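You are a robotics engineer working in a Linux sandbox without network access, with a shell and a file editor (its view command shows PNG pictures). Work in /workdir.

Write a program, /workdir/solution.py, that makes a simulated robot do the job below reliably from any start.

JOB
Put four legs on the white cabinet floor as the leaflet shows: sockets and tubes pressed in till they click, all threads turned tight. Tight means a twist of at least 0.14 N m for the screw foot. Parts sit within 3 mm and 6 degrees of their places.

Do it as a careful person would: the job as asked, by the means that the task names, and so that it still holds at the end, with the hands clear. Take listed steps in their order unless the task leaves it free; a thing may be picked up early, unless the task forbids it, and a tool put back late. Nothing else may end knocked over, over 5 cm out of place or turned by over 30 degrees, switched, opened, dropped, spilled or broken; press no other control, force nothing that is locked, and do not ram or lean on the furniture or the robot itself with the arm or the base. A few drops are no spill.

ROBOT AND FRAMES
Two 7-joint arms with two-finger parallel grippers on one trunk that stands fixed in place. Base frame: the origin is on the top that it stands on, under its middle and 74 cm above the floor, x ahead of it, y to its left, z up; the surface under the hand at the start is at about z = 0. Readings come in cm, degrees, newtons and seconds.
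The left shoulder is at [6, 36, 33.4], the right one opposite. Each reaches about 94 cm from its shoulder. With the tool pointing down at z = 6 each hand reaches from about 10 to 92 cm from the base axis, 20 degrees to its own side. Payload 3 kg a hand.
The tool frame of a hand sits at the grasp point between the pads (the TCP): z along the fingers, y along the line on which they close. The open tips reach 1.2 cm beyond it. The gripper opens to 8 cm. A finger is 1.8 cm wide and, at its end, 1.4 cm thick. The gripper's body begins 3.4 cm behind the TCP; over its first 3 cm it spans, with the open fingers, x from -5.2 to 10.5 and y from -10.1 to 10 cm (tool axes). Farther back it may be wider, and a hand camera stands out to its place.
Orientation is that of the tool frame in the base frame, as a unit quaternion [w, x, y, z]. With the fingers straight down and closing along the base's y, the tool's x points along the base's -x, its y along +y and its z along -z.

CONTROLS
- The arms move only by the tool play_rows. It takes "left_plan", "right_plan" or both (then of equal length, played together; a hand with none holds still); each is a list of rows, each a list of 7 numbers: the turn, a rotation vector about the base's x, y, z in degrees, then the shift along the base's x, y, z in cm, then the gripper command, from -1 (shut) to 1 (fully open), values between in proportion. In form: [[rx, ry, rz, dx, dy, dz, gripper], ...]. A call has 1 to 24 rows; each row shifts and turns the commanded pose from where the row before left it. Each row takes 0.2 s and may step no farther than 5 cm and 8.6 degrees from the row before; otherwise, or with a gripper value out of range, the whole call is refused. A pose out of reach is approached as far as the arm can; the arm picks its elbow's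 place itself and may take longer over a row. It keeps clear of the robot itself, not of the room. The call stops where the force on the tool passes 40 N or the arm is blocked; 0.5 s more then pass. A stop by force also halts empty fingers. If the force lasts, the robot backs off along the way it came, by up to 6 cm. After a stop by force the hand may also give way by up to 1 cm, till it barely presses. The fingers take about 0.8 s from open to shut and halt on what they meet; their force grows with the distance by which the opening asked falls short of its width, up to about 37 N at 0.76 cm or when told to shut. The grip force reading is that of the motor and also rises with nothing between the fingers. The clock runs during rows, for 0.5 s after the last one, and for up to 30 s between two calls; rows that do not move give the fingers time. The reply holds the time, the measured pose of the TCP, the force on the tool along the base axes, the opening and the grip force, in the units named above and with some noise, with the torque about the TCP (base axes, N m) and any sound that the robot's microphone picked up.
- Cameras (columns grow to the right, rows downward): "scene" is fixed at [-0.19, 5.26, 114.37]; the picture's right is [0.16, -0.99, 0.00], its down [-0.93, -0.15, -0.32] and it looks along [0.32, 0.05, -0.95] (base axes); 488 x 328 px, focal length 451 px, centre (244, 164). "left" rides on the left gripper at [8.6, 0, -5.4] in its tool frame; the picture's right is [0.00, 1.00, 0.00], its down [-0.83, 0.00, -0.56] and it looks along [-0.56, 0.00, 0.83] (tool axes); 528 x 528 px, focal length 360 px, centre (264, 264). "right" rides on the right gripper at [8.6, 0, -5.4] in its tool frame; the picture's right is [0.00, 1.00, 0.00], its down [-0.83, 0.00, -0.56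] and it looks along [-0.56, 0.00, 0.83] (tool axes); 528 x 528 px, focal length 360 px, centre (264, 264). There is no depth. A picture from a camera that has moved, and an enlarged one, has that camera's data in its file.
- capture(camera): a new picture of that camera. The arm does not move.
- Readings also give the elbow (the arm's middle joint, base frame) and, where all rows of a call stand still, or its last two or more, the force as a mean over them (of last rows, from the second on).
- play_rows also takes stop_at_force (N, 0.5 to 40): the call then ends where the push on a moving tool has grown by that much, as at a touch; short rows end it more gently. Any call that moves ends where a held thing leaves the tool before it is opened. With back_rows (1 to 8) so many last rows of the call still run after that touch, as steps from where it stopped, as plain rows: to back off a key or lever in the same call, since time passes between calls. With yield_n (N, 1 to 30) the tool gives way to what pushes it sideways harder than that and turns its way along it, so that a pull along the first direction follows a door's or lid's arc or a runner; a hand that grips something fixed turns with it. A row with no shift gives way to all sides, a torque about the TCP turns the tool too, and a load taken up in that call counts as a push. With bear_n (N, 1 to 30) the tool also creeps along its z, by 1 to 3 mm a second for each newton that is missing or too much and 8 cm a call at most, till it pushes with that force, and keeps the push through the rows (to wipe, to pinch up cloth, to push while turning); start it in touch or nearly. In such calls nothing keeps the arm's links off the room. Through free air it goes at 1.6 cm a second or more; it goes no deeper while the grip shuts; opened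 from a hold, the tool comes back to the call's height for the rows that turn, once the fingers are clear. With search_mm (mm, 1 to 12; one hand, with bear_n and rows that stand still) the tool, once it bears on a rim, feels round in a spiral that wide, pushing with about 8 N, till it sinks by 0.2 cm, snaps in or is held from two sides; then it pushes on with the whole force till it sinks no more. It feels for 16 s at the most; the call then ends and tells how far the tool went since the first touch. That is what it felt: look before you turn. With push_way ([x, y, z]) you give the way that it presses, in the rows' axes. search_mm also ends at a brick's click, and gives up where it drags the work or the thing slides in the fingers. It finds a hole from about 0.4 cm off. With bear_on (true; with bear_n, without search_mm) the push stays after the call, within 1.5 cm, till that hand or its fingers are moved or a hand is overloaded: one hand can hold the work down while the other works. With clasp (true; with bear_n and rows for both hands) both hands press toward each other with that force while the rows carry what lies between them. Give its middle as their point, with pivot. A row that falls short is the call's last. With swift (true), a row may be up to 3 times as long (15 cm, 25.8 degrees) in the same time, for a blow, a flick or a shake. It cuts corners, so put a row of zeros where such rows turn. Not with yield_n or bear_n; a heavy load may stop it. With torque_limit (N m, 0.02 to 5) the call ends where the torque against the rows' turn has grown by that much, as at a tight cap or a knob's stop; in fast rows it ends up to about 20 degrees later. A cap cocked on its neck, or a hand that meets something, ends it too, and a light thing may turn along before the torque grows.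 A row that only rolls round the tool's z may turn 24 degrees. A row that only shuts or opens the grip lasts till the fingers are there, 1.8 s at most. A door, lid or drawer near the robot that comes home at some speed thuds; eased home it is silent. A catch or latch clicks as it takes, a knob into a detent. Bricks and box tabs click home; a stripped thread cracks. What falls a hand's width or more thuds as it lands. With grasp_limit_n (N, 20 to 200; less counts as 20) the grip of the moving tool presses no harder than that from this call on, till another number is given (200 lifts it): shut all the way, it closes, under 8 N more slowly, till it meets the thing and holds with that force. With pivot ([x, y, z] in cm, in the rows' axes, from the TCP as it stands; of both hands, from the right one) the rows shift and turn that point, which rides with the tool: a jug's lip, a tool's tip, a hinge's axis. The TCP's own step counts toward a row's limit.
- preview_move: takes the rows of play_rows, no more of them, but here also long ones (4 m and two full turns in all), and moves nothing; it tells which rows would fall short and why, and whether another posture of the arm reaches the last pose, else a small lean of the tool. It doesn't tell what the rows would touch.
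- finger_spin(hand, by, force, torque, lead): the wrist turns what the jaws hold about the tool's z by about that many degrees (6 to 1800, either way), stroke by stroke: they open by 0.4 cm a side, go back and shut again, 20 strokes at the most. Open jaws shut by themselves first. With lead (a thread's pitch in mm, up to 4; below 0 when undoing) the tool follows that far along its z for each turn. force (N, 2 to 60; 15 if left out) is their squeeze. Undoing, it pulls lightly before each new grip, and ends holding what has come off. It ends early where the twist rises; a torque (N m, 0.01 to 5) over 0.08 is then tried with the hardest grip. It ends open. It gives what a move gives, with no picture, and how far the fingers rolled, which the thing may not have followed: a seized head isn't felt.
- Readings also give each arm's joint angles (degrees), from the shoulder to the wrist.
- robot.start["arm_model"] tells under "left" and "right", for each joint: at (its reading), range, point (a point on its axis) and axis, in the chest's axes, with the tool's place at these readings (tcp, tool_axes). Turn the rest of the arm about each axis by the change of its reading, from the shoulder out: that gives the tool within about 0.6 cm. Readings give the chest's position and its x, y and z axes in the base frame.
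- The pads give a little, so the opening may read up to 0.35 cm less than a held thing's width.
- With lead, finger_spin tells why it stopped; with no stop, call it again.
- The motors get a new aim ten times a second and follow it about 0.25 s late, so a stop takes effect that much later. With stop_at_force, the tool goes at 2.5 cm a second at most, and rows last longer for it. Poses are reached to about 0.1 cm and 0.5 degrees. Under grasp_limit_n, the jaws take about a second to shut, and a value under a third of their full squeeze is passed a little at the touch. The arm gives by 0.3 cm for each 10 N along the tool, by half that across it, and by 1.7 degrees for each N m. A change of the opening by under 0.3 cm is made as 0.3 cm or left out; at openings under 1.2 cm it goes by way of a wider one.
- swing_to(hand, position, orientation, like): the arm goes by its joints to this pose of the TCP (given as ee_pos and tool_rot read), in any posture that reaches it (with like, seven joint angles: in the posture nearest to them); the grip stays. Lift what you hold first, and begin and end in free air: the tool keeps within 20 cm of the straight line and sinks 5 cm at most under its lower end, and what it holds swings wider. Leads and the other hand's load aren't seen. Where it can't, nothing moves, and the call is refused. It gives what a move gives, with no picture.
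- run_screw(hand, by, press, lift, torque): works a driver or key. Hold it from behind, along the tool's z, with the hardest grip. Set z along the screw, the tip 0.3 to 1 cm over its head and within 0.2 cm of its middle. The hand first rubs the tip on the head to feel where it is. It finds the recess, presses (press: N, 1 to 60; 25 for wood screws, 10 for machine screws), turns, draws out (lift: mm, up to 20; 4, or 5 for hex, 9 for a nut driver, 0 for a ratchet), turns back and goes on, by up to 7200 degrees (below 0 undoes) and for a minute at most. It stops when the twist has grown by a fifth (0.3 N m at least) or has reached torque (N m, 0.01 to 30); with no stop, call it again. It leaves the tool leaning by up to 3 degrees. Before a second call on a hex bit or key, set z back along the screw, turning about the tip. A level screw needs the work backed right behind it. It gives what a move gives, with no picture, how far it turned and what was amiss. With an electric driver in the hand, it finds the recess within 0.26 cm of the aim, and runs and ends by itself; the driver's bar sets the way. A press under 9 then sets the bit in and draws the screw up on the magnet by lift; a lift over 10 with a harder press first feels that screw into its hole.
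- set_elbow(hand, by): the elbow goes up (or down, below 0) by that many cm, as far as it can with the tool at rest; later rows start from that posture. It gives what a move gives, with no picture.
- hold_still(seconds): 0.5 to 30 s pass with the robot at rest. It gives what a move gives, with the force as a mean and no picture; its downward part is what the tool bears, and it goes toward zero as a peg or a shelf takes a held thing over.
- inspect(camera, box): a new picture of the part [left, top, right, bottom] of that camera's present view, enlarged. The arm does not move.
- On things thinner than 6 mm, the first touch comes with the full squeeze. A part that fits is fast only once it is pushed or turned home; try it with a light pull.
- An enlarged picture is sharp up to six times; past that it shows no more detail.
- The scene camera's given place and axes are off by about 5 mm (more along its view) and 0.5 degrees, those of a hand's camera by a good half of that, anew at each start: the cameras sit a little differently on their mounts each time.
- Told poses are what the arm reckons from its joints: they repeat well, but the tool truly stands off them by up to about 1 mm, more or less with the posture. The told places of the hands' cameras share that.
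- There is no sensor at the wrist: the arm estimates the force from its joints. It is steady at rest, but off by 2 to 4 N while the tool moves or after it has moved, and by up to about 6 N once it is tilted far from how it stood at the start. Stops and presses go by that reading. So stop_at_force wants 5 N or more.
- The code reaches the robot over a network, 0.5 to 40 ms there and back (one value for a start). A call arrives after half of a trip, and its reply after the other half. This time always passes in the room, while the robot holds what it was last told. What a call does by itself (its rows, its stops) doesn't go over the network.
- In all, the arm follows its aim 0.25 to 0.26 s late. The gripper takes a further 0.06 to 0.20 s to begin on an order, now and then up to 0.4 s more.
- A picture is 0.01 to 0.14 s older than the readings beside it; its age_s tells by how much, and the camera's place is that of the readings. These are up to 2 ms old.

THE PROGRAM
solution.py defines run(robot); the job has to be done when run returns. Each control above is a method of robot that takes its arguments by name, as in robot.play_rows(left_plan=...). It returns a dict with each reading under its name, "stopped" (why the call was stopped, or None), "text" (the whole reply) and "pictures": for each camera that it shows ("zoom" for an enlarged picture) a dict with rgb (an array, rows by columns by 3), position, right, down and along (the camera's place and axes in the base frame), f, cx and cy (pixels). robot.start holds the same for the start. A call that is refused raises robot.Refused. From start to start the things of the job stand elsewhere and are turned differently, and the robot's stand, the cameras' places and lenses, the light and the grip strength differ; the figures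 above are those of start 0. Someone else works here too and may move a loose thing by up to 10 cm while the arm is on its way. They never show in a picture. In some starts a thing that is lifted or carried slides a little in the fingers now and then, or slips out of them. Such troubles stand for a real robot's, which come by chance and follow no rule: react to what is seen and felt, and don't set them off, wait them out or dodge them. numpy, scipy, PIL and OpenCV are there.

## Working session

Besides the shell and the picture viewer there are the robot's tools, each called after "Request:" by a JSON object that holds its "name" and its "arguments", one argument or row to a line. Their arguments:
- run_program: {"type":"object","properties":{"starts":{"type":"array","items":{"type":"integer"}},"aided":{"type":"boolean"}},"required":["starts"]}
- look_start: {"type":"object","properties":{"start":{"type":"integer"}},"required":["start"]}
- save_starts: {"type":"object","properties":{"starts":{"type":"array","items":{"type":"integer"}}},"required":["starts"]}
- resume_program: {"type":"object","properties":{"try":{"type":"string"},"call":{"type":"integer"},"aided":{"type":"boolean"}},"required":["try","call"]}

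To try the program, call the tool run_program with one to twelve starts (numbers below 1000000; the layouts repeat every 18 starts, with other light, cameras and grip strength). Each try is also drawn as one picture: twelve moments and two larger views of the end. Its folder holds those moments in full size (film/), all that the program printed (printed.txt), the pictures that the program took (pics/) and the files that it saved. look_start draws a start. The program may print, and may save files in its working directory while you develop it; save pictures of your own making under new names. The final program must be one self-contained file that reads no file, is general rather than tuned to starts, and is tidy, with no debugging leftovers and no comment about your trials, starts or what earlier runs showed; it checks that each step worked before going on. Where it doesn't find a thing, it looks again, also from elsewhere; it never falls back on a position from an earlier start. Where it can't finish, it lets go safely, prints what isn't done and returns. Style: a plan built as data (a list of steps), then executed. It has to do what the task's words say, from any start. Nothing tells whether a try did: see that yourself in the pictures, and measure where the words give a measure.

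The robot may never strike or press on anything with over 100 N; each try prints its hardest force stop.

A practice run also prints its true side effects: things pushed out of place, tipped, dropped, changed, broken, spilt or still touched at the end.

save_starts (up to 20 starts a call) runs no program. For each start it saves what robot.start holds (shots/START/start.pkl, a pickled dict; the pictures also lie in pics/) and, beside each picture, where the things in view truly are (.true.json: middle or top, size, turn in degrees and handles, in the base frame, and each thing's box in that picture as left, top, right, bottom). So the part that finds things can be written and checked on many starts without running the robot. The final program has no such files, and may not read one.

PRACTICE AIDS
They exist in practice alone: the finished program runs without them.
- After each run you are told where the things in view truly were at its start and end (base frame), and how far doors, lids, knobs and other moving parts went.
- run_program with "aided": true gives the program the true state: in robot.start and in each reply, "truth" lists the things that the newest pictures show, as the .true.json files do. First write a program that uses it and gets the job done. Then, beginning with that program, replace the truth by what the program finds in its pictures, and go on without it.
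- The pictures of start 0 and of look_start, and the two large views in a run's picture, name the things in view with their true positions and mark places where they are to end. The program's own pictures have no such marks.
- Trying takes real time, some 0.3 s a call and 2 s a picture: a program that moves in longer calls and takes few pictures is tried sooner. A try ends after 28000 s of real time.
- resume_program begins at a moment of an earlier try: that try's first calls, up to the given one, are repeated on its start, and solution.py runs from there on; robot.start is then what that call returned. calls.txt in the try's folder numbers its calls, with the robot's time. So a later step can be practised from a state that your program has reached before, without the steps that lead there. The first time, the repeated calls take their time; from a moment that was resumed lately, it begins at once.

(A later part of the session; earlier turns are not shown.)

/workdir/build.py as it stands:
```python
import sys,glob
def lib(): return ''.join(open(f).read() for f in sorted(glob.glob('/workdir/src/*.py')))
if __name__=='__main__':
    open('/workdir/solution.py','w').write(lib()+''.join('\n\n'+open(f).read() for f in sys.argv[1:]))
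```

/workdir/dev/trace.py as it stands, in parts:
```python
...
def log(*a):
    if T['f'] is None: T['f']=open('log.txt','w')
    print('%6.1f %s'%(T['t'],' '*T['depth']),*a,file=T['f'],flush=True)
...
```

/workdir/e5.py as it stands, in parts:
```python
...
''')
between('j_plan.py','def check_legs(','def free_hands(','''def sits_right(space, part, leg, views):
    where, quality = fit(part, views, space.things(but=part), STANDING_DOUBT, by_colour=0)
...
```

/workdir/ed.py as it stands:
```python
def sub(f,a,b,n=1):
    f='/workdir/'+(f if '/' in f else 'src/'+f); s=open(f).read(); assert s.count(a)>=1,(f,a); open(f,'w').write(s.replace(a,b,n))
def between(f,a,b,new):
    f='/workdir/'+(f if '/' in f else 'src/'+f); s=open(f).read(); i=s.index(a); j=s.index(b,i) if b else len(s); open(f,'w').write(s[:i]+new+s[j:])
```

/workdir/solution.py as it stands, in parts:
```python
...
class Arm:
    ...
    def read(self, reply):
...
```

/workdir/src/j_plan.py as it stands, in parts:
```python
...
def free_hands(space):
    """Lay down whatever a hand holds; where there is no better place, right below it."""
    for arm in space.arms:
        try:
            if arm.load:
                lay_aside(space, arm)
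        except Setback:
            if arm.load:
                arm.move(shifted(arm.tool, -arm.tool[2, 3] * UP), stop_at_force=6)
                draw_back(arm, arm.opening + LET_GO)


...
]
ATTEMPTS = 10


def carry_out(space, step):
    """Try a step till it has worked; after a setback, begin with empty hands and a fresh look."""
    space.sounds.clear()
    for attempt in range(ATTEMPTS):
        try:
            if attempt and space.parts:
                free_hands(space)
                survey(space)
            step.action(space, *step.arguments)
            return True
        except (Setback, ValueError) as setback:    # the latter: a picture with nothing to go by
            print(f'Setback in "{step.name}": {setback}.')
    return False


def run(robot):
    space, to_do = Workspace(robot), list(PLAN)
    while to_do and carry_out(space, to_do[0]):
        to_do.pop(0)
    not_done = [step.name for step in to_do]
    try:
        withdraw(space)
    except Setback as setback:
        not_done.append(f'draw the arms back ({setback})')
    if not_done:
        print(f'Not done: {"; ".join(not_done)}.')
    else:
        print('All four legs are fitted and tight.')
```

Request:
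{"name": "run_program", "arguments": {
  "starts": [230,231,232,233,234,235,236,237,238,239,240,241],
  "aided": true
}}

```text
start 230: the program ran to its end; ended at 1653 s after 804 calls; force stops 2, the hardest at 41 N; side effects: none; picture: runs/041_start230/film.png
truly, at the start (base frame, cm): leg socket middle [28.0, 36.5, 3.8], turned -90.0 degrees; leg socket middle [40.5, 55.4, 2.8], turned 54.0 degrees; leg socket middle [35.0, -32.2, 2.8], turned -25.0 degrees; leg socket middle [19.5, -23.4, 3.6], turned -7.0 degrees; leg tube middle [38.0, 36.5, 5.6], turned -90.0 degrees; leg tube middle [27.9, 68.6, 1.7], turned 71.0 degrees; leg tube middle [38.0, -12.5, 5.6], turned -90.0 degrees; leg tube middle [51.2, -27.8, 3.2], turned -54.0 degrees; screw foot middle [46.7, 36.5, 3.8], turned -90.0 degrees; screw foot middle [50.6, 51.4, 3.8], turned -4.0 degrees; screw foot middle [47.6, -15.7, 3.8], turned 58.0 degrees; screw foot middle [43.8, -33.6, 1.9], turned -179.0 degrees; leg leaflet middle [65.4, 12.8, 13.3], turned -93.0 degrees
truly, at the end (base frame, cm): leg socket middle [26.2, 23.5, 4.3], turned -90.0 degrees; leg socket middle [41.2, 0.5, 4.3], turned -90.0 degrees; leg socket middle [41.2, 23.5, 4.3], turned -90.0 degrees; leg socket middle [26.2, 0.5, 4.3], turned -90.0 degrees; leg tube middle [41.2, 23.5, 8.3], turned -120.0 degrees; leg tube middle [26.2, 0.5, 8.3], turned 164.0 degrees; leg tube middle [41.2, 0.5, 8.3], turned -105.0 degrees; leg tube middle [26.2, 23.5, 8.3], turned -45.0 degrees; screw foot middle [41.2, 23.5, 11.7], turned -89.0 degrees; screw foot middle [26.2, 0.5, 11.7], turned -94.0 degrees; screw foot middle [41.2, 0.5, 11.7], turned 90.0 degrees; screw foot middle [26.2, 23.5, 11.7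], turned 44.0 degrees
Setback in "screw in the far right foot": the foot slipped out of the fingers.
Setback in "screw in the near left foot": the foot slipped out of the fingers.
All four legs are fitted and tight.

start 231: the program ran to its end; ended at 1553 s after 712 calls; force stops 1, the hardest at 42 N; side effects: none; picture: runs/041_start231/film.png
truly, at the start (base frame, cm): leg socket middle [28.0, 36.5, 3.8], turned -90.0 degrees; leg socket middle [30.1, 55.2, 2.8], turned 166.0 degrees; leg socket middle [23.8, -13.0, 3.8], turned -2.0 degrees; leg socket middle [21.2, -24.5, 3.5], turned -6.0 degrees; leg tube middle [43.8, 42.2, 3.2], turned 119.0 degrees; leg tube middle [34.1, 69.3, 1.7], turned 121.0 degrees; leg tube middle [39.8, -18.1, 3.2], turned 58.0 degrees; leg tube middle [48.5, -28.4, 3.2], turned 137.0 degrees; screw foot middle [46.7, 36.5, 3.8], turned -90.0 degrees; screw foot middle [49.4, 54.3, 3.8], turned 173.0 degrees; screw foot middle [47.2, -17.6, 3.8], turned -41.0 degrees; screw foot middle [39.3, -28.7, 3.8], turned 90.0 degrees; leg leaflet middle [65.5, 14.3, 13.3], turned -88.0 degrees; cabinet floor middle [33.7, 12.0, 2.4], turned -90.0 degrees; leg kit board middle [35.5, 12.0, 1.8], turned -90.0 degrees
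truly, at the end (base frame, cm): leg socket middle [26.2, 23.5, 4.3], turned -90.0 degrees; leg socket middle [41.2, 23.5, 4.3], turned 90.0 degrees; leg socket middle [41.2, 0.5, 4.3], turned 90.0 degrees; leg socket middle [26.2, 0.5, 4.3], turned -90.0 degrees; leg tube middle [26.2, 0.5, 8.3], turned -121.0 degrees; leg tube middle [41.2, 23.5, 8.3], turned -118.0 degrees; leg tube middle [26.2, 23.5, 8.3], turned -50.0 degrees; leg tube middle [41.2, 0.5, 8.3], turned 123.0 degrees; screw foot middle [41.2, 23.5, 11.7], turned -120.0 degrees; screw foot middle [26.2, 0.5, 11.7], turned 98.0 degrees; screw foot middle [41.2, 0.5, 11.7], turned 5.0 degrees; screw foot middle [26.2, 23.5, 11.7], turned 107.0 degrees
All four legs are fitted and tight.

start 232: the program ran to its end; ended at 1494 s after 688 calls; force stops 1, the hardest at 42 N; side effects: none; picture: runs/041_start232/film.png
truly, at the start (base frame, cm): leg socket middle [28.0, 36.5, 3.8], turned -90.0 degrees; leg socket middle [28.0, 47.0, 3.8], turned -90.0 degrees; leg socket middle [18.0, -22.4, 2.8], turned 16.0 degrees; leg socket middle [30.8, -29.9, 2.9], turned -7.0 degrees; leg tube middle [38.0, 36.5, 5.6], turned -90.0 degrees; leg tube middle [63.5, 40.2, 1.7], turned 8.0 degrees; leg tube middle [38.0, -12.5, 5.6], turned -90.0 degrees; leg tube middle [39.2, -27.0, 3.2], turned 71.0 degrees; screw foot middle [45.2, 32.4, 3.8], turned -180.0 degrees; screw foot middle [49.2, 51.4, 3.8], turned 174.0 degrees; screw foot middle [46.7, -12.5, 3.8], turned -90.0 degrees; screw foot middle [48.1, -29.7, 3.8], turned 131.0 degrees; leg leaflet middle [65.4, 10.5, 13.3], turned -91.0 degrees; cabinet floor middle [33.7, 12.0, 2.4], turned -90.0 degrees; leg kit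 board middle [35.5, 12.0, 1.8], turned -90.0 degrees
truly, at the end (base frame, cm): leg socket middle [26.3, 23.5, 4.3], turned -90.0 degrees; leg socket middle [26.2, 0.5, 4.3], turned -90.0 degrees; leg socket middle [41.3, 23.5, 4.3], turned -90.0 degrees; leg socket middle [41.2, 0.5, 4.3], turned -90.0 degrees; leg tube middle [41.3, 23.5, 8.3], turned -120.0 degrees; leg tube middle [26.2, 0.5, 8.3], turned -90.0 degrees; leg tube middle [41.2, 0.5, 8.3], turned -91.0 degrees; leg tube middle [26.3, 23.5, 8.3], turned -75.0 degrees; screw foot middle [26.2, 0.5, 11.7], turned 169.0 degrees; screw foot middle [41.3, 23.5, 11.7], turned 100.0 degrees; screw foot middle [41.2, 0.5, 11.7], turned -59.0 degrees; screw foot middle [26.3, 23.5, 11.7], turned 163.0 degrees
All four legs are fitted and tight.

start 233: the program ran to its end; ended at 1524 s after 701 calls; force stops 1, the hardest at 40 N; side effects: none; picture: runs/041_start233/film.png
truly, at the start (base frame, cm): leg socket middle [28.0, 36.5, 3.8], turned -90.0 degrees; leg socket middle [28.0, 47.0, 3.8], turned -90.0 degrees; leg socket middle [24.5, -16.2, 3.5], turned 75.0 degrees; leg socket middle [22.4, -25.7, 3.5], turned -158.0 degrees; leg tube middle [38.0, 36.5, 5.6], turned -90.0 degrees; leg tube middle [46.6, 52.3, 3.2], turned -42.0 degrees; leg tube middle [33.8, -8.2, 3.2], turned 167.0 degrees; leg tube middle [38.0, -23.0, 5.6], turned -90.0 degrees; screw foot middle [46.7, 36.5, 3.8], turned -90.0 degrees; screw foot middle [62.2, 45.2, 2.3], turned 41.0 degrees; screw foot middle [45.7, -19.5, 3.8], turned 62.0 degrees; screw foot middle [41.6, -30.5, 3.8], turned -37.0 degrees; leg leaflet middle [64.5, 12.2, 13.3], turned -89.0 degrees; cabinet floor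 middle [33.7, 12.0, 2.4], turned -90.0 degrees; leg kit board middle [35.5, 12.0, 1.8], turned -90.0 degrees
truly, at the end (base frame, cm): leg socket middle [41.2, 0.5, 4.3], turned -90.0 degrees; leg socket middle [26.2, 23.5, 4.3], turned -90.0 degrees; leg socket middle [41.2, 23.5, 4.3], turned -90.0 degrees; leg socket middle [26.2, 0.5, 4.3], turned 90.0 degrees; leg tube middle [41.2, 23.5, 8.3], turned -122.0 degrees; leg tube middle [26.2, 23.5, 8.3], turned -90.0 degrees; leg tube middle [26.2, 0.5, 8.3], turned 47.0 degrees; leg tube middle [41.2, 0.5, 8.3], turned -75.0 degrees; screw foot middle [41.2, 23.5, 11.7], turned -89.0 degrees; screw foot middle [26.2, 0.5, 11.7], turned -25.0 degrees; screw foot middle [41.2, 0.5, 11.7], turned 88.0 degrees; screw foot middle [26.2, 23.5, 11.7], turned -37.0 degrees
All four legs are fitted and tight.

start 234: the program ran to its end; ended at 1426 s after 667 calls; force stops 0; side effects: none; picture: runs/041_start234/film.png
truly, at the start (base frame, cm): leg socket middle [28.0, 36.5, 3.8], turned -90.0 degrees; leg socket middle [30.6, 54.7, 3.6], turned -80.0 degrees; leg socket middle [28.0, -12.5, 3.8], turned -90.0 degrees; leg socket middle [21.6, -31.5, 2.8], turned -142.0 degrees; leg tube middle [39.7, 41.2, 3.2], turned -91.0 degrees; leg tube middle [49.4, 52.1, 3.2], turned -163.0 degrees; leg tube middle [35.3, -8.2, 3.2], turned 72.0 degrees; leg tube middle [38.0, -30.7, 3.2], turned 117.0 degrees; screw foot middle [46.7, 36.5, 3.8], turned -90.0 degrees; screw foot middle [50.4, 44.5, 3.8], turned -137.0 degrees; screw foot middle [49.9, -8.6, 3.8], turned 95.0 degrees; screw foot middle [47.2, -27.0, 3.8], turned 122.0 degrees; leg leaflet middle [65.4, 14.8, 13.3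], turned -90.0 degrees; cabinet floor middle [33.7, 12.0, 2.4], turned -90.0 degrees; leg kit board middle [35.5, 12.0, 1.8], turned -90.0 degrees
truly, at the end (base frame, cm): leg socket middle [26.2, 23.5, 4.3], turned -90.0 degrees; leg socket middle [41.2, 23.5, 4.3], turned -90.0 degrees; leg socket middle [41.2, 0.5, 4.3], turned -90.0 degrees; leg socket middle [26.2, 0.5, 4.3], turned 90.0 degrees; leg tube middle [41.2, 0.5, 8.3], turned -169.0 degrees; leg tube middle [26.2, 23.5, 8.3], turned 51.0 degrees; leg tube middle [41.2, 23.5, 8.3], turned -121.0 degrees; screw foot middle [26.2, 0.5, 11.7], turned -163.0 degrees; screw foot middle [41.2, 23.5, 11.7], turned -121.0 degrees; screw foot middle [41.2, 0.5, 11.7], turned 96.0 degrees; screw foot middle [26.2, 23.5, 11.7], turned 124.0 degrees
All four legs are fitted and tight.

start 235: the program ran to its end; ended at 1528 s after 708 calls; force stops 2, the hardest at 45 N; side effects: none; picture: runs/041_start235/film.png
truly, at the start (base frame, cm): leg socket middle [28.0, 36.5, 3.8], turned -90.0 degrees; leg socket middle [28.0, 47.0, 3.8], turned -90.0 degrees; leg socket middle [31.2, -18.3, 3.5], turned -115.0 degrees; leg socket middle [19.6, -22.7, 2.8], turned 114.0 degrees; leg tube middle [38.0, 36.5, 5.6], turned -90.0 degrees; leg tube middle [46.8, 53.1, 3.2], turned 73.0 degrees; leg tube middle [39.3, -17.3, 3.2], turned 75.0 degrees; leg tube middle [39.9, -27.0, 3.2], turned 86.0 degrees; screw foot middle [49.9, 37.1, 3.8], turned 11.0 degrees; screw foot middle [50.8, 45.8, 3.8], turned 81.0 degrees; screw foot middle [46.1, -9.3, 3.8], turned -10.0 degrees; screw foot middle [61.5, -25.4, 2.3], turned -67.0 degrees; leg leaflet middle [65.3, 18.6, 13.3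], turned -88.0 degrees; cabinet floor middle [33.7, 12.0, 2.4], turned -90.0 degrees; leg kit board middle [35.5, 12.0, 1.8], turned -90.0 degrees
truly, at the end (base frame, cm): leg socket middle [26.2, 23.5, 4.3], turned -90.0 degrees; leg socket middle [26.2, 0.5, 4.3], turned -90.0 degrees; leg socket middle [41.2, 0.5, 4.3], turned -90.0 degrees; leg socket middle [41.2, 23.5, 4.3], turned 90.0 degrees; leg tube middle [41.2, 0.5, 8.3], turned -165.0 degrees; leg tube middle [26.2, 23.5, 8.3], turned -95.0 degrees; leg tube middle [26.2, 0.5, 8.3], turned -60.0 degrees; leg tube middle [41.2, 23.5, 8.3], turned -167.0 degrees; screw foot middle [26.2, 23.5, 11.7], turned -153.0 degrees; screw foot middle [41.2, 23.5, 11.7], turned 96.0 degrees; screw foot middle [41.2, 0.5, 11.7], turned -10.0 degrees; screw foot middle [26.2, 0.5, 11.7], turned 9.0 degrees
All four legs are fitted and tight.

start 236: the program ran to its end; ended at 1682 s after 795 calls; force stops 1, the hardest at 44 N; side effects: none; picture: runs/041_start236/film.png
truly, at the start (base frame, cm): leg socket middle [23.0, 26.5, 3.8], turned -90.0 degrees; leg socket middle [25.6, 44.5, 3.6], turned -88.0 degrees; leg socket middle [24.9, -44.0, 2.0], turned -74.0 degrees; leg socket middle [26.3, -30.7, 3.8], turned 33.0 degrees; leg tube middle [34.9, 30.7, 3.2], turned -144.0 degrees; leg tube middle [16.7, 49.4, 1.7], turned 49.0 degrees; leg tube middle [2.1, -22.6, 1.7], turned -162.0 degrees; leg tube middle [37.8, -30.7, 3.2], turned 157.0 degrees; screw foot middle [41.7, 26.5, 3.8], turned -90.0 degrees; screw foot middle [46.0, 34.0, 3.8], turned -25.0 degrees; screw foot middle [41.7, -22.5, 3.8], turned -90.0 degrees; screw foot middle [49.4, -40.1, 1.9],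 turned 55.0 degrees; leg leaflet middle [60.7, 0.2, 13.3], turned -92.0 degrees
truly, at the end (base frame, cm): leg socket middle [36.2, 13.5, 4.3], turned -90.0 degrees; leg socket middle [21.2, 13.5, 4.3], turned -90.0 degrees; leg socket middle [21.2, -9.5, 4.3], turned -90.0 degrees; leg socket middle [36.2, -9.5, 4.3], turned 90.0 degrees; leg tube middle [21.2, 13.5, 8.3], turned -3.0 degrees; leg tube middle [36.2, 13.5, 8.3], turned -120.0 degrees; screw foot middle [36.2, 13.5, 11.7], turned -102.0 degrees; screw foot middle [21.2, 13.5, 11.7], turned -158.0 degrees; screw foot middle [36.2, -9.5, 11.7], turned -75.0 degrees; screw foot middle [21.2, -9.5, 11.7], turned -103.0 degrees
Setback in "press in the near left tube": the tube slipped out of the fingers.
All four legs are fitted and tight.

start 237: the program ran to its end; ended at 1444 s after 639 calls; force stops 1, the hardest at 40 N; side effects: none; picture: runs/041_start237/film.png
truly, at the start (base frame, cm): leg socket middle [28.0, 36.5, 3.8], turned -90.0 degrees; leg socket middle [28.0, 47.0, 3.8], turned -90.0 degrees; leg socket middle [32.6, -20.8, 3.8], turned -128.0 degrees; leg tube middle [46.9, 40.4, 3.2], turned -85.0 degrees; leg tube middle [44.0, 53.3, 3.2], turned 171.0 degrees; leg tube middle [38.0, -12.5, 5.6], turned -90.0 degrees; leg tube middle [44.8, -29.8, 3.2], turned 75.0 degrees; screw foot middle [42.0, 33.6, 3.8], turned -141.0 degrees; screw foot middle [51.6, 52.8, 3.8], turned -140.0 degrees; screw foot middle [30.3, -9.4, 3.8], turned 161.0 degrees; screw foot middle [42.5, -22.8, 3.8], turned -86.0 degrees; leg leaflet middle [65.6, 9.7, 13.3], turned -93.0 degrees; cabinet floor middle [33.7, 12.0, 2.4], turned -90.0 degrees; leg kit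 board middle [35.5, 12.0, 1.8], turned -90.0 degrees
truly, at the end (base frame, cm): leg socket middle [41.2, 23.5, 4.3], turned -90.0 degrees; leg socket middle [26.2, 23.5, 4.3], turned -90.0 degrees; leg socket middle [26.2, 0.5, 4.3], turned 90.0 degrees; leg socket middle [41.2, 0.5, 4.3], turned -90.0 degrees; leg tube middle [26.2, 0.5, 8.3], turned -4.0 degrees; leg tube middle [41.2, 23.5, 8.3], turned 45.0 degrees; leg tube middle [41.2, 0.5, 8.3], turned -90.0 degrees; leg tube middle [26.2, 23.5, 8.3], turned -47.0 degrees; screw foot middle [26.2, 23.5, 11.7], turned -125.0 degrees; screw foot middle [26.2, 0.5, 11.7], turned 126.0 degrees; screw foot middle [41.2, 23.5, 11.7], turned -168.0 degrees; screw foot middle [41.2, 0.5, 11.7], turned -26.0 degrees
All four legs are fitted and tight.

start 238: the program ran to its end; ended at 1443 s after 659 calls; force stops 1, the hardest at 41 N; side effects: none; picture: runs/041_start238/film.png
truly, at the start (base frame, cm): leg socket middle [28.0, 36.5, 3.8], turned -90.0 degrees; leg socket middle [29.6, 55.9, 2.8], turned -114.0 degrees; leg socket middle [17.6, -14.0, 2.8], turned 144.0 degrees; leg socket middle [23.6, -29.2, 3.5], turned 103.0 degrees; leg tube middle [49.1, 40.2, 3.2], turned -124.0 degrees; leg tube middle [38.9, 53.1, 3.2], turned -117.0 degrees; leg tube middle [33.9, -10.2, 5.6], turned 151.0 degrees; leg tube middle [38.0, -23.0, 5.6], turned -90.0 degrees; screw foot middle [46.1, 33.2, 3.8], turned -98.0 degrees; screw foot middle [49.4, 53.6, 3.8], turned -40.0 degrees; screw foot middle [41.6, -16.2, 3.8], turned 140.0 degrees; screw foot middle [49.7, -20.6, 3.8], turned 88.0 degrees; leg leaflet middle [65.7, 10.2, 13.3], turned -89.0 degrees; cabinet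 floor middle [33.7, 12.0, 2.4], turned -90.0 degrees; leg kit board middle [35.5, 12.0, 1.8], turned -90.0 degrees
truly, at the end (base frame, cm): leg socket middle [41.2, 0.5, 4.3], turned -90.0 degrees; leg socket middle [41.2, 23.5, 4.3], turned -90.0 degrees; leg socket middle [26.2, 23.5, 4.3], turned 90.0 degrees; leg socket middle [26.2, 0.5, 4.3], turned 90.0 degrees; leg tube middle [26.2, 0.5, 8.3], turned -114.0 degrees; leg tube middle [26.2, 23.5, 8.3], turned -33.0 degrees; leg tube middle [41.2, 0.5, 8.3], turned -165.0 degrees; leg tube middle [41.2, 23.5, 8.3], turned -135.0 degrees; screw foot middle [26.2, 0.5, 11.7], turned -128.0 degrees; screw foot middle [26.2, 23.5, 11.7], turned -143.0 degrees; screw foot middle [41.2, 23.5, 11.7], turned 140.0 degrees; screw foot middle [41.2, 0.5, 11.7], turned 118.0 degrees
All four legs are fitted and tight.

start 239: the program ran to its end; ended at 1565 s after 718 calls; force stops 1, the hardest at 44 N; side effects: none; picture: runs/041_start239/film.png
truly, at the start (base frame, cm): leg socket middle [28.0, 26.5, 3.8], turned -90.0 degrees; leg socket middle [29.8, 44.9, 2.8], turned 6.0 degrees; leg socket middle [18.4, -27.6, 2.8], turned -112.0 degrees; leg socket middle [28.6, -40.3, 2.8], turned 39.0 degrees; leg tube middle [38.4, 33.0, 3.2], turned 87.0 degrees; leg tube middle [38.0, -22.5, 5.6], turned -90.0 degrees; leg tube middle [38.0, -33.0, 5.6], turned -90.0 degrees; screw foot middle [42.8, 25.6, 3.8], turned -162.0 degrees; screw foot middle [44.5, 42.9, 3.8], turned -77.0 degrees; screw foot middle [46.7, -22.5, 3.8], turned -90.0 degrees; screw foot middle [49.6, -40.4, 3.8], turned -13.0 degrees; leg leaflet middle [65.5, 2.2, 13.3], turned -93.0 degrees; cabinet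 floor middle [33.7, 2.0, 2.4], turned -90.0 degrees; leg kit board middle [35.5, 2.0, 1.8], turned -90.0 degrees
truly, at the end (base frame, cm): leg socket middle [41.2, -9.5, 4.3], turned -90.0 degrees; leg socket middle [41.2, 13.5, 4.3], turned -90.0 degrees; leg socket middle [26.2, -9.5, 4.3], turned -90.0 degrees; leg socket middle [26.2, 13.5, 4.3], turned 90.0 degrees; leg tube middle [26.2, 13.5, 8.3], turned -30.0 degrees; leg tube middle [26.2, -9.5, 8.3], turned 43.0 degrees; leg tube middle [41.2, -9.5, 8.3], turned -75.0 degrees; leg tube middle [41.2, 13.5, 8.3], turned 15.0 degrees; screw foot middle [26.2, 13.5, 11.7], turned -146.0 degrees; screw foot middle [26.2, -9.5, 11.7], turned 178.0 degrees; screw foot middle [41.2, -9.5, 11.7], turned -89.0 degrees; screw foot middle [41.2, 13.5, 11.7], turned 63.0 degrees
All four legs are fitted and tight.

start 240: the program ran to its end; ended at 1481 s after 690 calls; force stops 0; side effects: none; picture: runs/041_start240/film.png
truly, at the start (base frame, cm): leg socket middle [28.0, 31.5, 3.8], turned -90.0 degrees; leg socket middle [28.0, 42.0, 3.8], turned -90.0 degrees; leg socket middle [27.4, -37.1, 2.8], turned 36.0 degrees; leg socket middle [27.6, -23.3, 3.5], turned 115.0 degrees; leg tube middle [38.0, 31.5, 5.6], turned -90.0 degrees; leg tube middle [25.2, 48.8, 3.2], turned 95.0 degrees; leg tube middle [38.0, -17.5, 5.6], turned -90.0 degrees; leg tube middle [43.8, -34.0, 3.2], turned -116.0 degrees; screw foot middle [46.7, 31.5, 3.8], turned -90.0 degrees; screw foot middle [40.1, 58.4, 2.3], turned -56.0 degrees; screw foot middle [43.7, -20.1, 3.8], turned 0.0 degrees; screw foot middle [50.8, -28.7, 3.8], turned 113.0 degrees; leg leaflet middle [65.5, 2.1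, 13.3], turned -89.0 degrees; leg kit board middle [35.5, 7.0, 1.8], turned -90.0 degrees; cabinet floor middle [33.7, 7.0, 2.4], turned -90.0 degrees
truly, at the end (base frame, cm): leg socket middle [41.2, -4.5, 4.3], turned -90.0 degrees; leg socket middle [26.2, 18.5, 4.3], turned -90.0 degrees; leg socket middle [26.2, -4.5, 4.3], turned -90.0 degrees; leg socket middle [41.2, 18.5, 4.3], turned 90.0 degrees; leg tube middle [41.2, 18.5, 8.3], turned -90.0 degrees; leg tube middle [26.2, -4.5, 8.3], turned -91.0 degrees; leg tube middle [41.2, -4.5, 8.3], turned -90.0 degrees; leg tube middle [26.2, 18.5, 8.3], turned -82.0 degrees; screw foot middle [26.2, 18.5, 11.7], turned -122.0 degrees; screw foot middle [26.2, -4.5, 11.7], turned -18.0 degrees; screw foot middle [41.2, 18.5, 11.7], turned 15.0 degrees; screw foot middle [41.2, -4.5, 11.7], turned 158.0 degrees
All four legs are fitted and tight.

start 241: the program ran to its end; ended at 1661 s after 801 calls; force stops 1, the hardest at 43 N; side effects: none; picture: runs/041_start241/film.png
truly, at the start (base frame, cm): leg socket middle [28.0, 16.5, 3.8], turned -90.0 degrees; leg socket middle [33.4, 34.4, 3.6], turned -105.0 degrees; leg socket middle [19.4, -41.3, 3.6], turned 170.0 degrees; leg socket middle [24.6, -50.6, 3.6], turned 87.0 degrees; leg tube middle [48.7, 22.9, 3.2], turned -89.0 degrees; leg tube middle [38.0, 27.0, 5.6], turned -90.0 degrees; leg tube middle [26.3, -27.7, 3.2], turned -97.0 degrees; leg tube middle [38.0, -43.0, 5.6], turned -90.0 degrees; screw foot middle [45.3, 13.4, 3.8], turned 11.0 degrees; screw foot middle [49.5, 31.6, 3.8], turned 8.0 degrees; screw foot middle [49.9, -32.9, 3.8], turned -112.0 degrees; screw foot middle [42.4, -50.7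, 3.8], turned 14.0 degrees; leg leaflet middle [64.6, -10.1, 13.3], turned -92.0 degrees; cabinet floor middle [33.7, -8.0, 2.4], turned -90.0 degrees; leg kit board middle [35.5, -8.0, 1.8], turned -90.0 degrees
truly, at the end (base frame, cm): leg socket middle [41.2, -19.5, 4.3], turned -90.0 degrees; leg socket middle [41.2, 3.5, 4.3], turned -90.0 degrees; leg socket middle [26.2, -19.5, 4.3], turned -90.0 degrees; leg socket middle [26.2, 3.5, 4.3], turned 90.0 degrees; leg tube middle [26.2, 3.5, 8.3], turned -60.0 degrees; leg tube middle [41.2, -19.5, 8.3], turned 165.0 degrees; leg tube middle [26.2, -19.5, 8.3], turned 103.0 degrees; leg tube middle [41.2, 3.5, 8.3], turned -75.0 degrees; screw foot middle [26.2, 3.5, 11.7], turned 44.0 degrees; screw foot middle [41.2, -19.5, 11.7], turned -50.0 degrees; screw foot middle [41.2, 3.5, 11.7], turned -66.0 degrees; screw foot middle [26.2, -19.5, 11.7], turned 121.0 degrees
Setback in "press in the near right tube": the tube slipped out of the fingers.
All four legs are fitted and tight.
```

```bash
cd /workdir; grep -h END runs/041_*/log.txt; grep -h SETBACK runs/041_*/log.txt | cut -c1-160; python - <<'E'
import glob,re,numpy as np
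rows=[]
for f in sorted(glob.glob('/workdir/runs/041_*/log.txt')):
    n=0
    for l in open(f):
        if ' final ' in l:
            m=re.findall(r'-?\d+\.\d*',l); rows.append([float(x) for x in m[3:8]]); n+=1
    print(f[-20:],n)
r=np.array(rows)
for name,z in(('socket',4.3),('tube',8.3),('foot',11.7)):
    s=r[np.abs(r[:,0]-z)<1.5]; print(name,len(s),'aside max %.2f above %.2f..%.2f turn max %.1f q min %.2f'%(s[:,1].max(),s[:,2].min(),s[:,2].max(),s[:,3].max(),s[:,4].min()))
E
```

```text
1647.8  END cpu 146 views 145 ['VmHWM:\t  260384 kB']
1548.3  END cpu 108 views 117 ['VmHWM:\t  257904 kB']
1489.6  END cpu 107 views 113 ['VmHWM:\t  258324 kB']
1519.3  END cpu 109 views 117 ['VmHWM:\t  257560 kB']
1421.1  END cpu 107 views 111 ['VmHWM:\t  260596 kB']
1523.6  END cpu 98 views 115 ['VmHWM:\t  260612 kB']
1678.4  END cpu 155 views 144 ['VmHWM:\t  260404 kB']
1439.4  END cpu 102 views 107 ['VmHWM:\t  260948 kB']
1438.9  END cpu 101 views 114 ['VmHWM:\t  257512 kB']
1561.6  END cpu 132 views 120 ['VmHWM:\t  260844 kB']
1476.8  END cpu 110 views 115 ['VmHWM:\t  261052 kB']
1656.8  END cpu 142 views 144 ['VmHWM:\t  257068 kB']
 633.6     SETBACK in carry : the foot slipped out of the fingers view 69 call 392
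1143.7    SETBACK in pick_up : the foot slipped out of the fingers view 104 call 590
 551.2     SETBACK in carry : the tube slipped out of the fingers view 58 call 325
 634.9     SETBACK in carry : the tube slipped out of the fingers view 78 call 403
041_start230/log.txt 12
041_start231/log.txt 12
041_start232/log.txt 12
041_start233/log.txt 12
041_start234/log.txt 12
041_start235/log.txt 12
041_start236/log.txt 12
041_start237/log.txt 12
041_start238/log.txt 12
041_start239/log.txt 12
041_start240/log.txt 12
041_start241/log.txt 12
socket 48 aside max 0.16 above -0.16..0.29 turn max 1.9 q min 0.83
tube 48 aside max 0.23 above -0.27..0.25 turn max 1.4 q min 0.63
foot 48 aside max 0.26 above -0.11..0.25 turn max 2.9 q min 0.68
```

View /workdir/runs/041_start236/film.png

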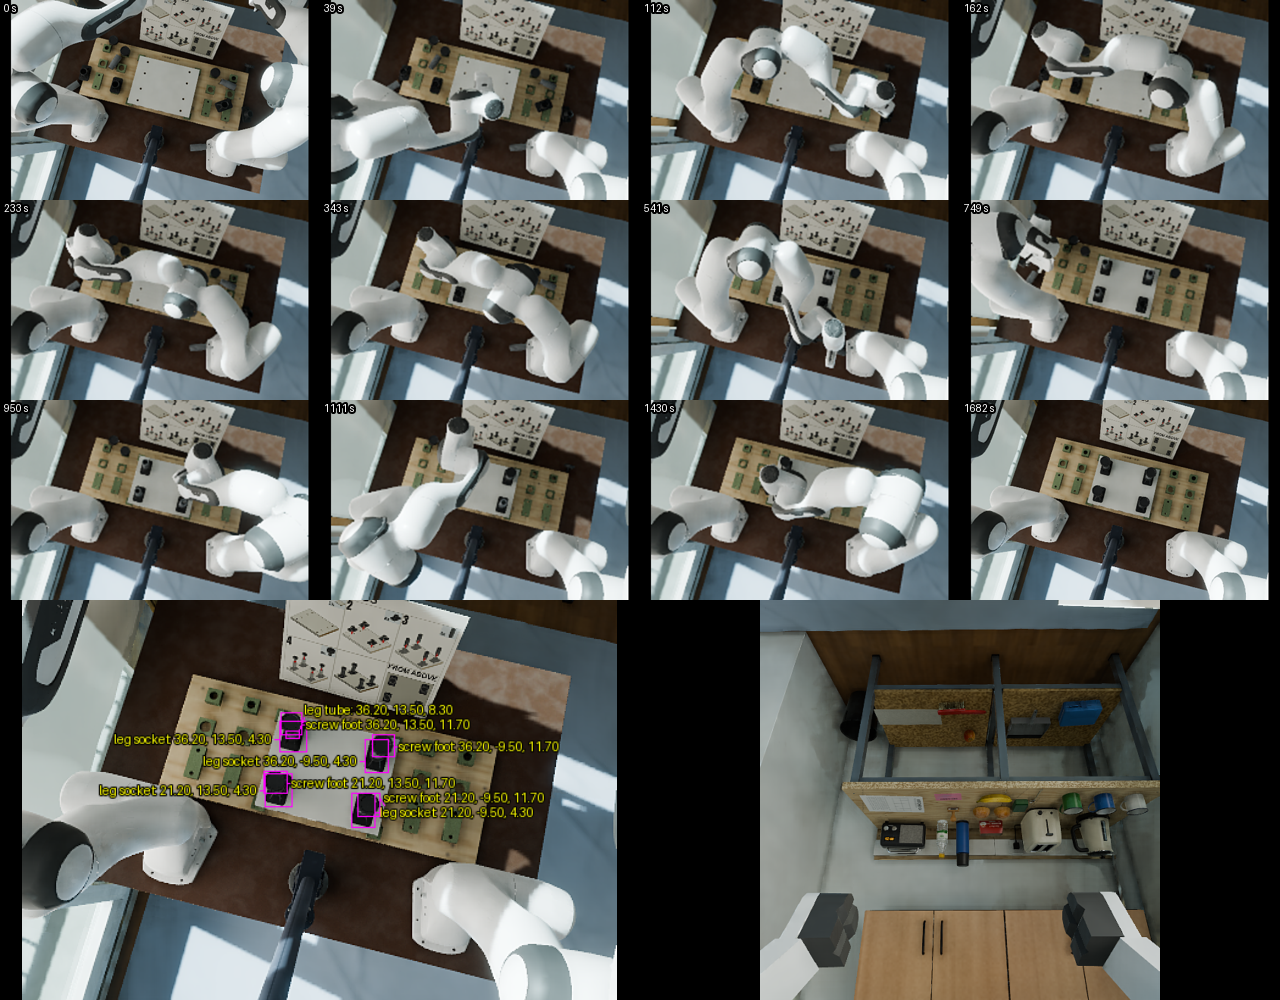

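```bash
cd /workdir; cat > e7.py <<'E'
from ed import *
sub('j_plan.py',"""ATTEMPTS = 10
""","""ATTEMPTS = 10
TROUBLES = (Setback, ValueError)    # the latter comes of a picture with nothing to go by
""")
sub('j_plan.py',"""        except (Setback, ValueError) as setback:    # the latter: a picture with nothing to go by
""","""        except TROUBLES as setback:
""")
sub('j_plan.py',"""        except Setback:
            if arm.load:""","""        except TROUBLES:
            if arm.load:""")
sub('j_plan.py',"""    except Setback as setback:
        not_done""","""    except TROUBLES as setback:
        not_done""")
E
python e7.py; python build.py; cp -r src src_bak041; wc solution.py; awk 'length>100' solution.py; grep -n -E "truth|open\(|pickle|print\(|trace|TODO|import " solution.py; python - <<'E'
import ast,re
s=open('/workdir/solution.py').read(); t=ast.parse(s)
names=[n.name for n in ast.walk(t) if isinstance(n,(ast.FunctionDef,ast.ClassDef))]
for n in t.body:
    if isinstance(n,ast.Assign):
        for tg in n.targets: names+=[x.id for x in ast.walk(tg) if isinstance(x,ast.Name)]
print('unused:',[n for n in names if len(re.findall(r'\b'+n+r'\b',s))<2])
import importlib.util
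sp=importlib.util.spec_from_file_location('s','/workdir/solution.py'); m=importlib.util.module_from_spec(sp)
import sys; sys.modules['s']=m; sp.loader.exec_module(m); print([st.name for st in m.PLAN])
E
tail -95 solution.py; grep -n "#" solution.py | grep -v -- "-----" | cut -c1-130
```

```text
  2231  13286 108706 solution.py
9:import contextlib
10:import functools
11:import itertools
12:from dataclasses import dataclass, field
14:import cv2
15:import numpy as np
16:from scipy.optimize import least_squares
17:from scipy.sparse.csgraph import dijkstra
18:from scipy.spatial.distance import cdist
19:from scipy.spatial.transform import Rotation
1254:def footprint(kind, rotation):
1270:    rows = [(tilt, rotation, *footprint(kind, rotation))
1581:def ways_into_the_open(space, part):
1598:    ways, costs, ground = ways_into_the_open(space, part)
2215:            print(f'Setback in "{step.name}": {setback}.')
2229:        print(f'Not done: {"; ".join(not_done)}.')
2231:        print('All four legs are fitted and tight.')
unused: ['run', '__post_init__']
['find the cabinet floor and the parts', 'press in the far right socket', 'press in the far left socket', 'press in the near left socket', 'press in the near right socket', 'press in the far right tube', 'press in the far left tube', 'press in the near left tube', 'press in the near right tube', 'screw in the far right foot', 'screw in the far left foot', 'screw in the near left foot', 'screw in the near right foot', 'check the far right leg', 'check the far left leg', 'check the near left leg', 'check the near right leg']
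        part.pose, part.fitted = places[np.argmin(turned)], True


# --------------------------------------------------------------------------------------------
# The plan
# --------------------------------------------------------------------------------------------

SIGHT_DOUBT = 0.15


def sits_right(space, part, leg, views):
    where, quality = fit(part, views, space.things(but=part), STANDING_DOUBT, by_colour=0)
    aside, above, turned = offsets_from(homes(space, part.kind, leg), where)
    return quality > BORNE_OUT and max(aside, abs(above)) < 0.3 + SIGHT_DOUBT and turned < 6


def check_leg(space, leg):
    """Measure how the parts of a leg sit, from low enough to see under the foot's head."""
    parts = {part.kind: part for part in space.parts
             if part.fitted and stands_in(homes(space, part.kind, leg), part)}
    views = []
    for view in itertools.islice(views_round(space, space.arm_by(leg), parts[TUBE], (44, 52)), 5):
        views.append(view)
        if len(views) > 1 and all(sits_right(space, part, leg, views) for part in parts.values()):
            return
    raise Setback('a part of the leg was not seen to sit right')


def free_hands(space):
    """Lay down whatever a hand holds; where there is no better place, right below it."""
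    for arm in space.arms:
        try:
            if arm.load:
                lay_aside(space, arm)
        except TROUBLES:
            if arm.load:
                arm.move(shifted(arm.tool, -arm.tool[2, 3] * UP), stop_at_force=6)
                draw_back(arm, arm.opening + LET_GO)


def withdraw(space):
    free_hands(space)
    for arm in sorted(space.arms, key=lambda arm: -np.abs(arm.joints - PARKED).max()):
        space.park(arm)


@dataclass
class Step:
    name: str
    action: object
    arguments: tuple = ()


PLAN = [
    Step('find the cabinet floor and the parts', take_bearings),
    *(Step(f'press in the {name} socket', fit_part, (SOCKET, leg, press_home))
      for name, leg in LEGS.items()),
    *(Step(f'press in the {name} tube', fit_part, (TUBE, leg, press_home))
      for name, leg in LEGS.items()),
    *(Step(f'screw in the {name} foot', fit_part, (FOOT, leg, screw_tight))
      for name, leg in LEGS.items()),
    *(Step(f'check the {name} leg', check_leg, (leg,)) for name, leg in LEGS.items()),
]
ATTEMPTS = 10
TROUBLES = (Setback, ValueError)    # the latter comes of a picture with nothing to go by


def carry_out(space, step):
    """Try a step till it has worked; after a setback, begin with empty hands and a fresh look."""
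    space.sounds.clear()
    for attempt in range(ATTEMPTS):
        try:
            if attempt and space.parts:
                free_hands(space)
                survey(space)
            step.action(space, *step.arguments)
            return True
        except TROUBLES as setback:
            print(f'Setback in "{step.name}": {setback}.')
    return False


def run(robot):
    space, to_do = Workspace(robot), list(PLAN)
    while to_do and carry_out(space, to_do[0]):
        to_do.pop(0)
    not_done = [step.name for step in to_do]
    try:
        withdraw(space)
    except TROUBLES as setback:
        not_done.append(f'draw the arms back ({setback})')
    if not_done:
        print(f'Not done: {"; ".join(not_done)}.')
    else:
        print('All four legs are fitted and tight.')
27:# Geometry
194:# The kit
205:    mouths: list = field(default_factory=list)      # (radius, z) of rims round its hollows
206:    bore: float = 0.0       # radius of a hole right through it
207:    ribs: list = field(default_factory=list)        # in the fingers' way, but hard to see
208:    grips: list = field(default_factory=list)       # (width, x, z, cost) where the pads may hold it
209:    pinches: list = field(default_factory=list)     # (width, z, radius) for holding it end to end
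210:    rests: tuple = ()       # tilts about its x at which it lies still on a flat top
211:    round: bool = True      # it fits at any turn about its z; else at two, half a turn apart
212:    snaps: bool = True      # it clicks as it goes home
213:    seat: float = 0.0       # height of its middle over the floor's top when it is home
214:    entry: float = 0.0      # it meets the mouth of its place this far above home
215:    loose: float = 0.0      # and slides in without force until this far above home
216:    push: float = 0.0       # N with which the hand bears on it as it goes in
257:TIGHTENING_TORQUE = 0.35    # N m: over the 0.14 asked for by more than the reading's doubt
263:# The floor's frame has its origin in the middle of its top face.
285:    fitted: bool = False    # it stands in its place on the floor
286:    quality: float = 0.0    # how well the pictures bear out its pose
287:    layings: int = 0        # how often it has been laid down in the open
302:# The robot's body
324:PAD_MIDDLE = 0.3            # how far the pads' middle lies beyond the TCP
325:EMPTY_OPENING = 0.4         # no part is as thin as this
352:    # Its balls: up to the elbow, up to the wrist, from the shoulder on, from the wrist on.
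475:        self.white = None       # the colour that its camera gives to the floor
477:        self.load = None        # the part in the fingers
478:        self.hold = None        # its pose in the tool frame
479:        self.gripped = None     # the same as it was grasped, or as it was after its last slide
480:        self.trail = []         # postures that it has swung through
481:        self.refused = []       # postures that it would not swing to
581:# Moving without touching anything
584:# The arms stay over the bench, under the head of the post, and do not reach round behind it.
589:CRAMPED_STRETCH = np.array([14.0, 150.0])   # within it the hand, and the body, regain the margin
592:# Where a load may be carried, from the straight line on the bench; the last skirts the leaflet.
600:        self.sounds = []        # what has been heard during the present step
602:        self.floor = None       # the floor's pose, once it has been found
604:        self.furniture = []     # floor, board, holders and leaflet
606:        self.screen = None      # it stands along the bench's left edge
608:        self.misses = []        # tool poses at which a grasp has failed
847:# Pictures
850:LEVELS = 4096       # what is worked out from a picture is kept in whole numbers, to save memory
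928:        # Light from the ground tints a part's hollows, so dark gaps in a part count as filled.
970:# Finding the floor, and how the cameras sit on the hands
1045:# Finding the leaflet and the edges of the bench
1094:# Finding the parts
1098:LOOSE_DOUBT = np.array([1.0, 1.0, 1.0, 0.25, 0.25, 0.25])   # cm and radians
1142:        self.scale = view.focal / length(eye)       # pixels to a cm
1370:# Choosing how to take a part and how to put it down
1373:STAND_OFF = 7.0     # the hand comes and goes along its fingers from this far
1376:LET_GO = 1.6        # how much wider than a part the fingers open to let it go
1386:    tool: np.ndarray        # the tool's pose in the part's frame as the fingers shut
1387:    hold: np.ndarray        # the part's pose in the tool frame once they have shut
1390:    posture: np.ndarray     # the joints at the stand-off
1392:    fitting: bool           # the part can go straight to its place; else it is laid down anew
1393:    stroke: np.ndarray = None   # if the fingers are shut, the shift by which they shove the part
1626:# Looking
1629:# Eyes and what they look at, from the middle of the floor, for the left half of the bench.
1633:# Eyes near the floor with the hand rolled this way and that: they tell how a camera sits.
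1639:# Doubts of a load's pose, along and about its axis, the jaws' line and the line across both.
1643:BORNE_OUT = 0.3             # the least quality of a fit that is trusted
1682:    space.furniture = [box((12, 100), (-90, 90), (0, 28))]      # whatever may stand there
1832:    # The jaws centre what they hold, and short of a slide the grasp tells as much as the picture.
1843:# Taking a part and putting it down
1846:AWKWARD = 9.0       # a grasp that costs more is weighed against laying the part down anew
1847:DOUBTFUL = 13.0     # one that costs still more, against a skewed grasp and against a shove
1848:DETOUR = 5.0        # what it costs if the part has to be taken up once more
1976:# Fitting a part
2007:    # A tilted part would bind, so it is set upright over the spot that its tip has found.
2141:# The plan
2201:TROUBLES = (Setback, ValueError)    # the latter comes of a picture with nothing to go by
```

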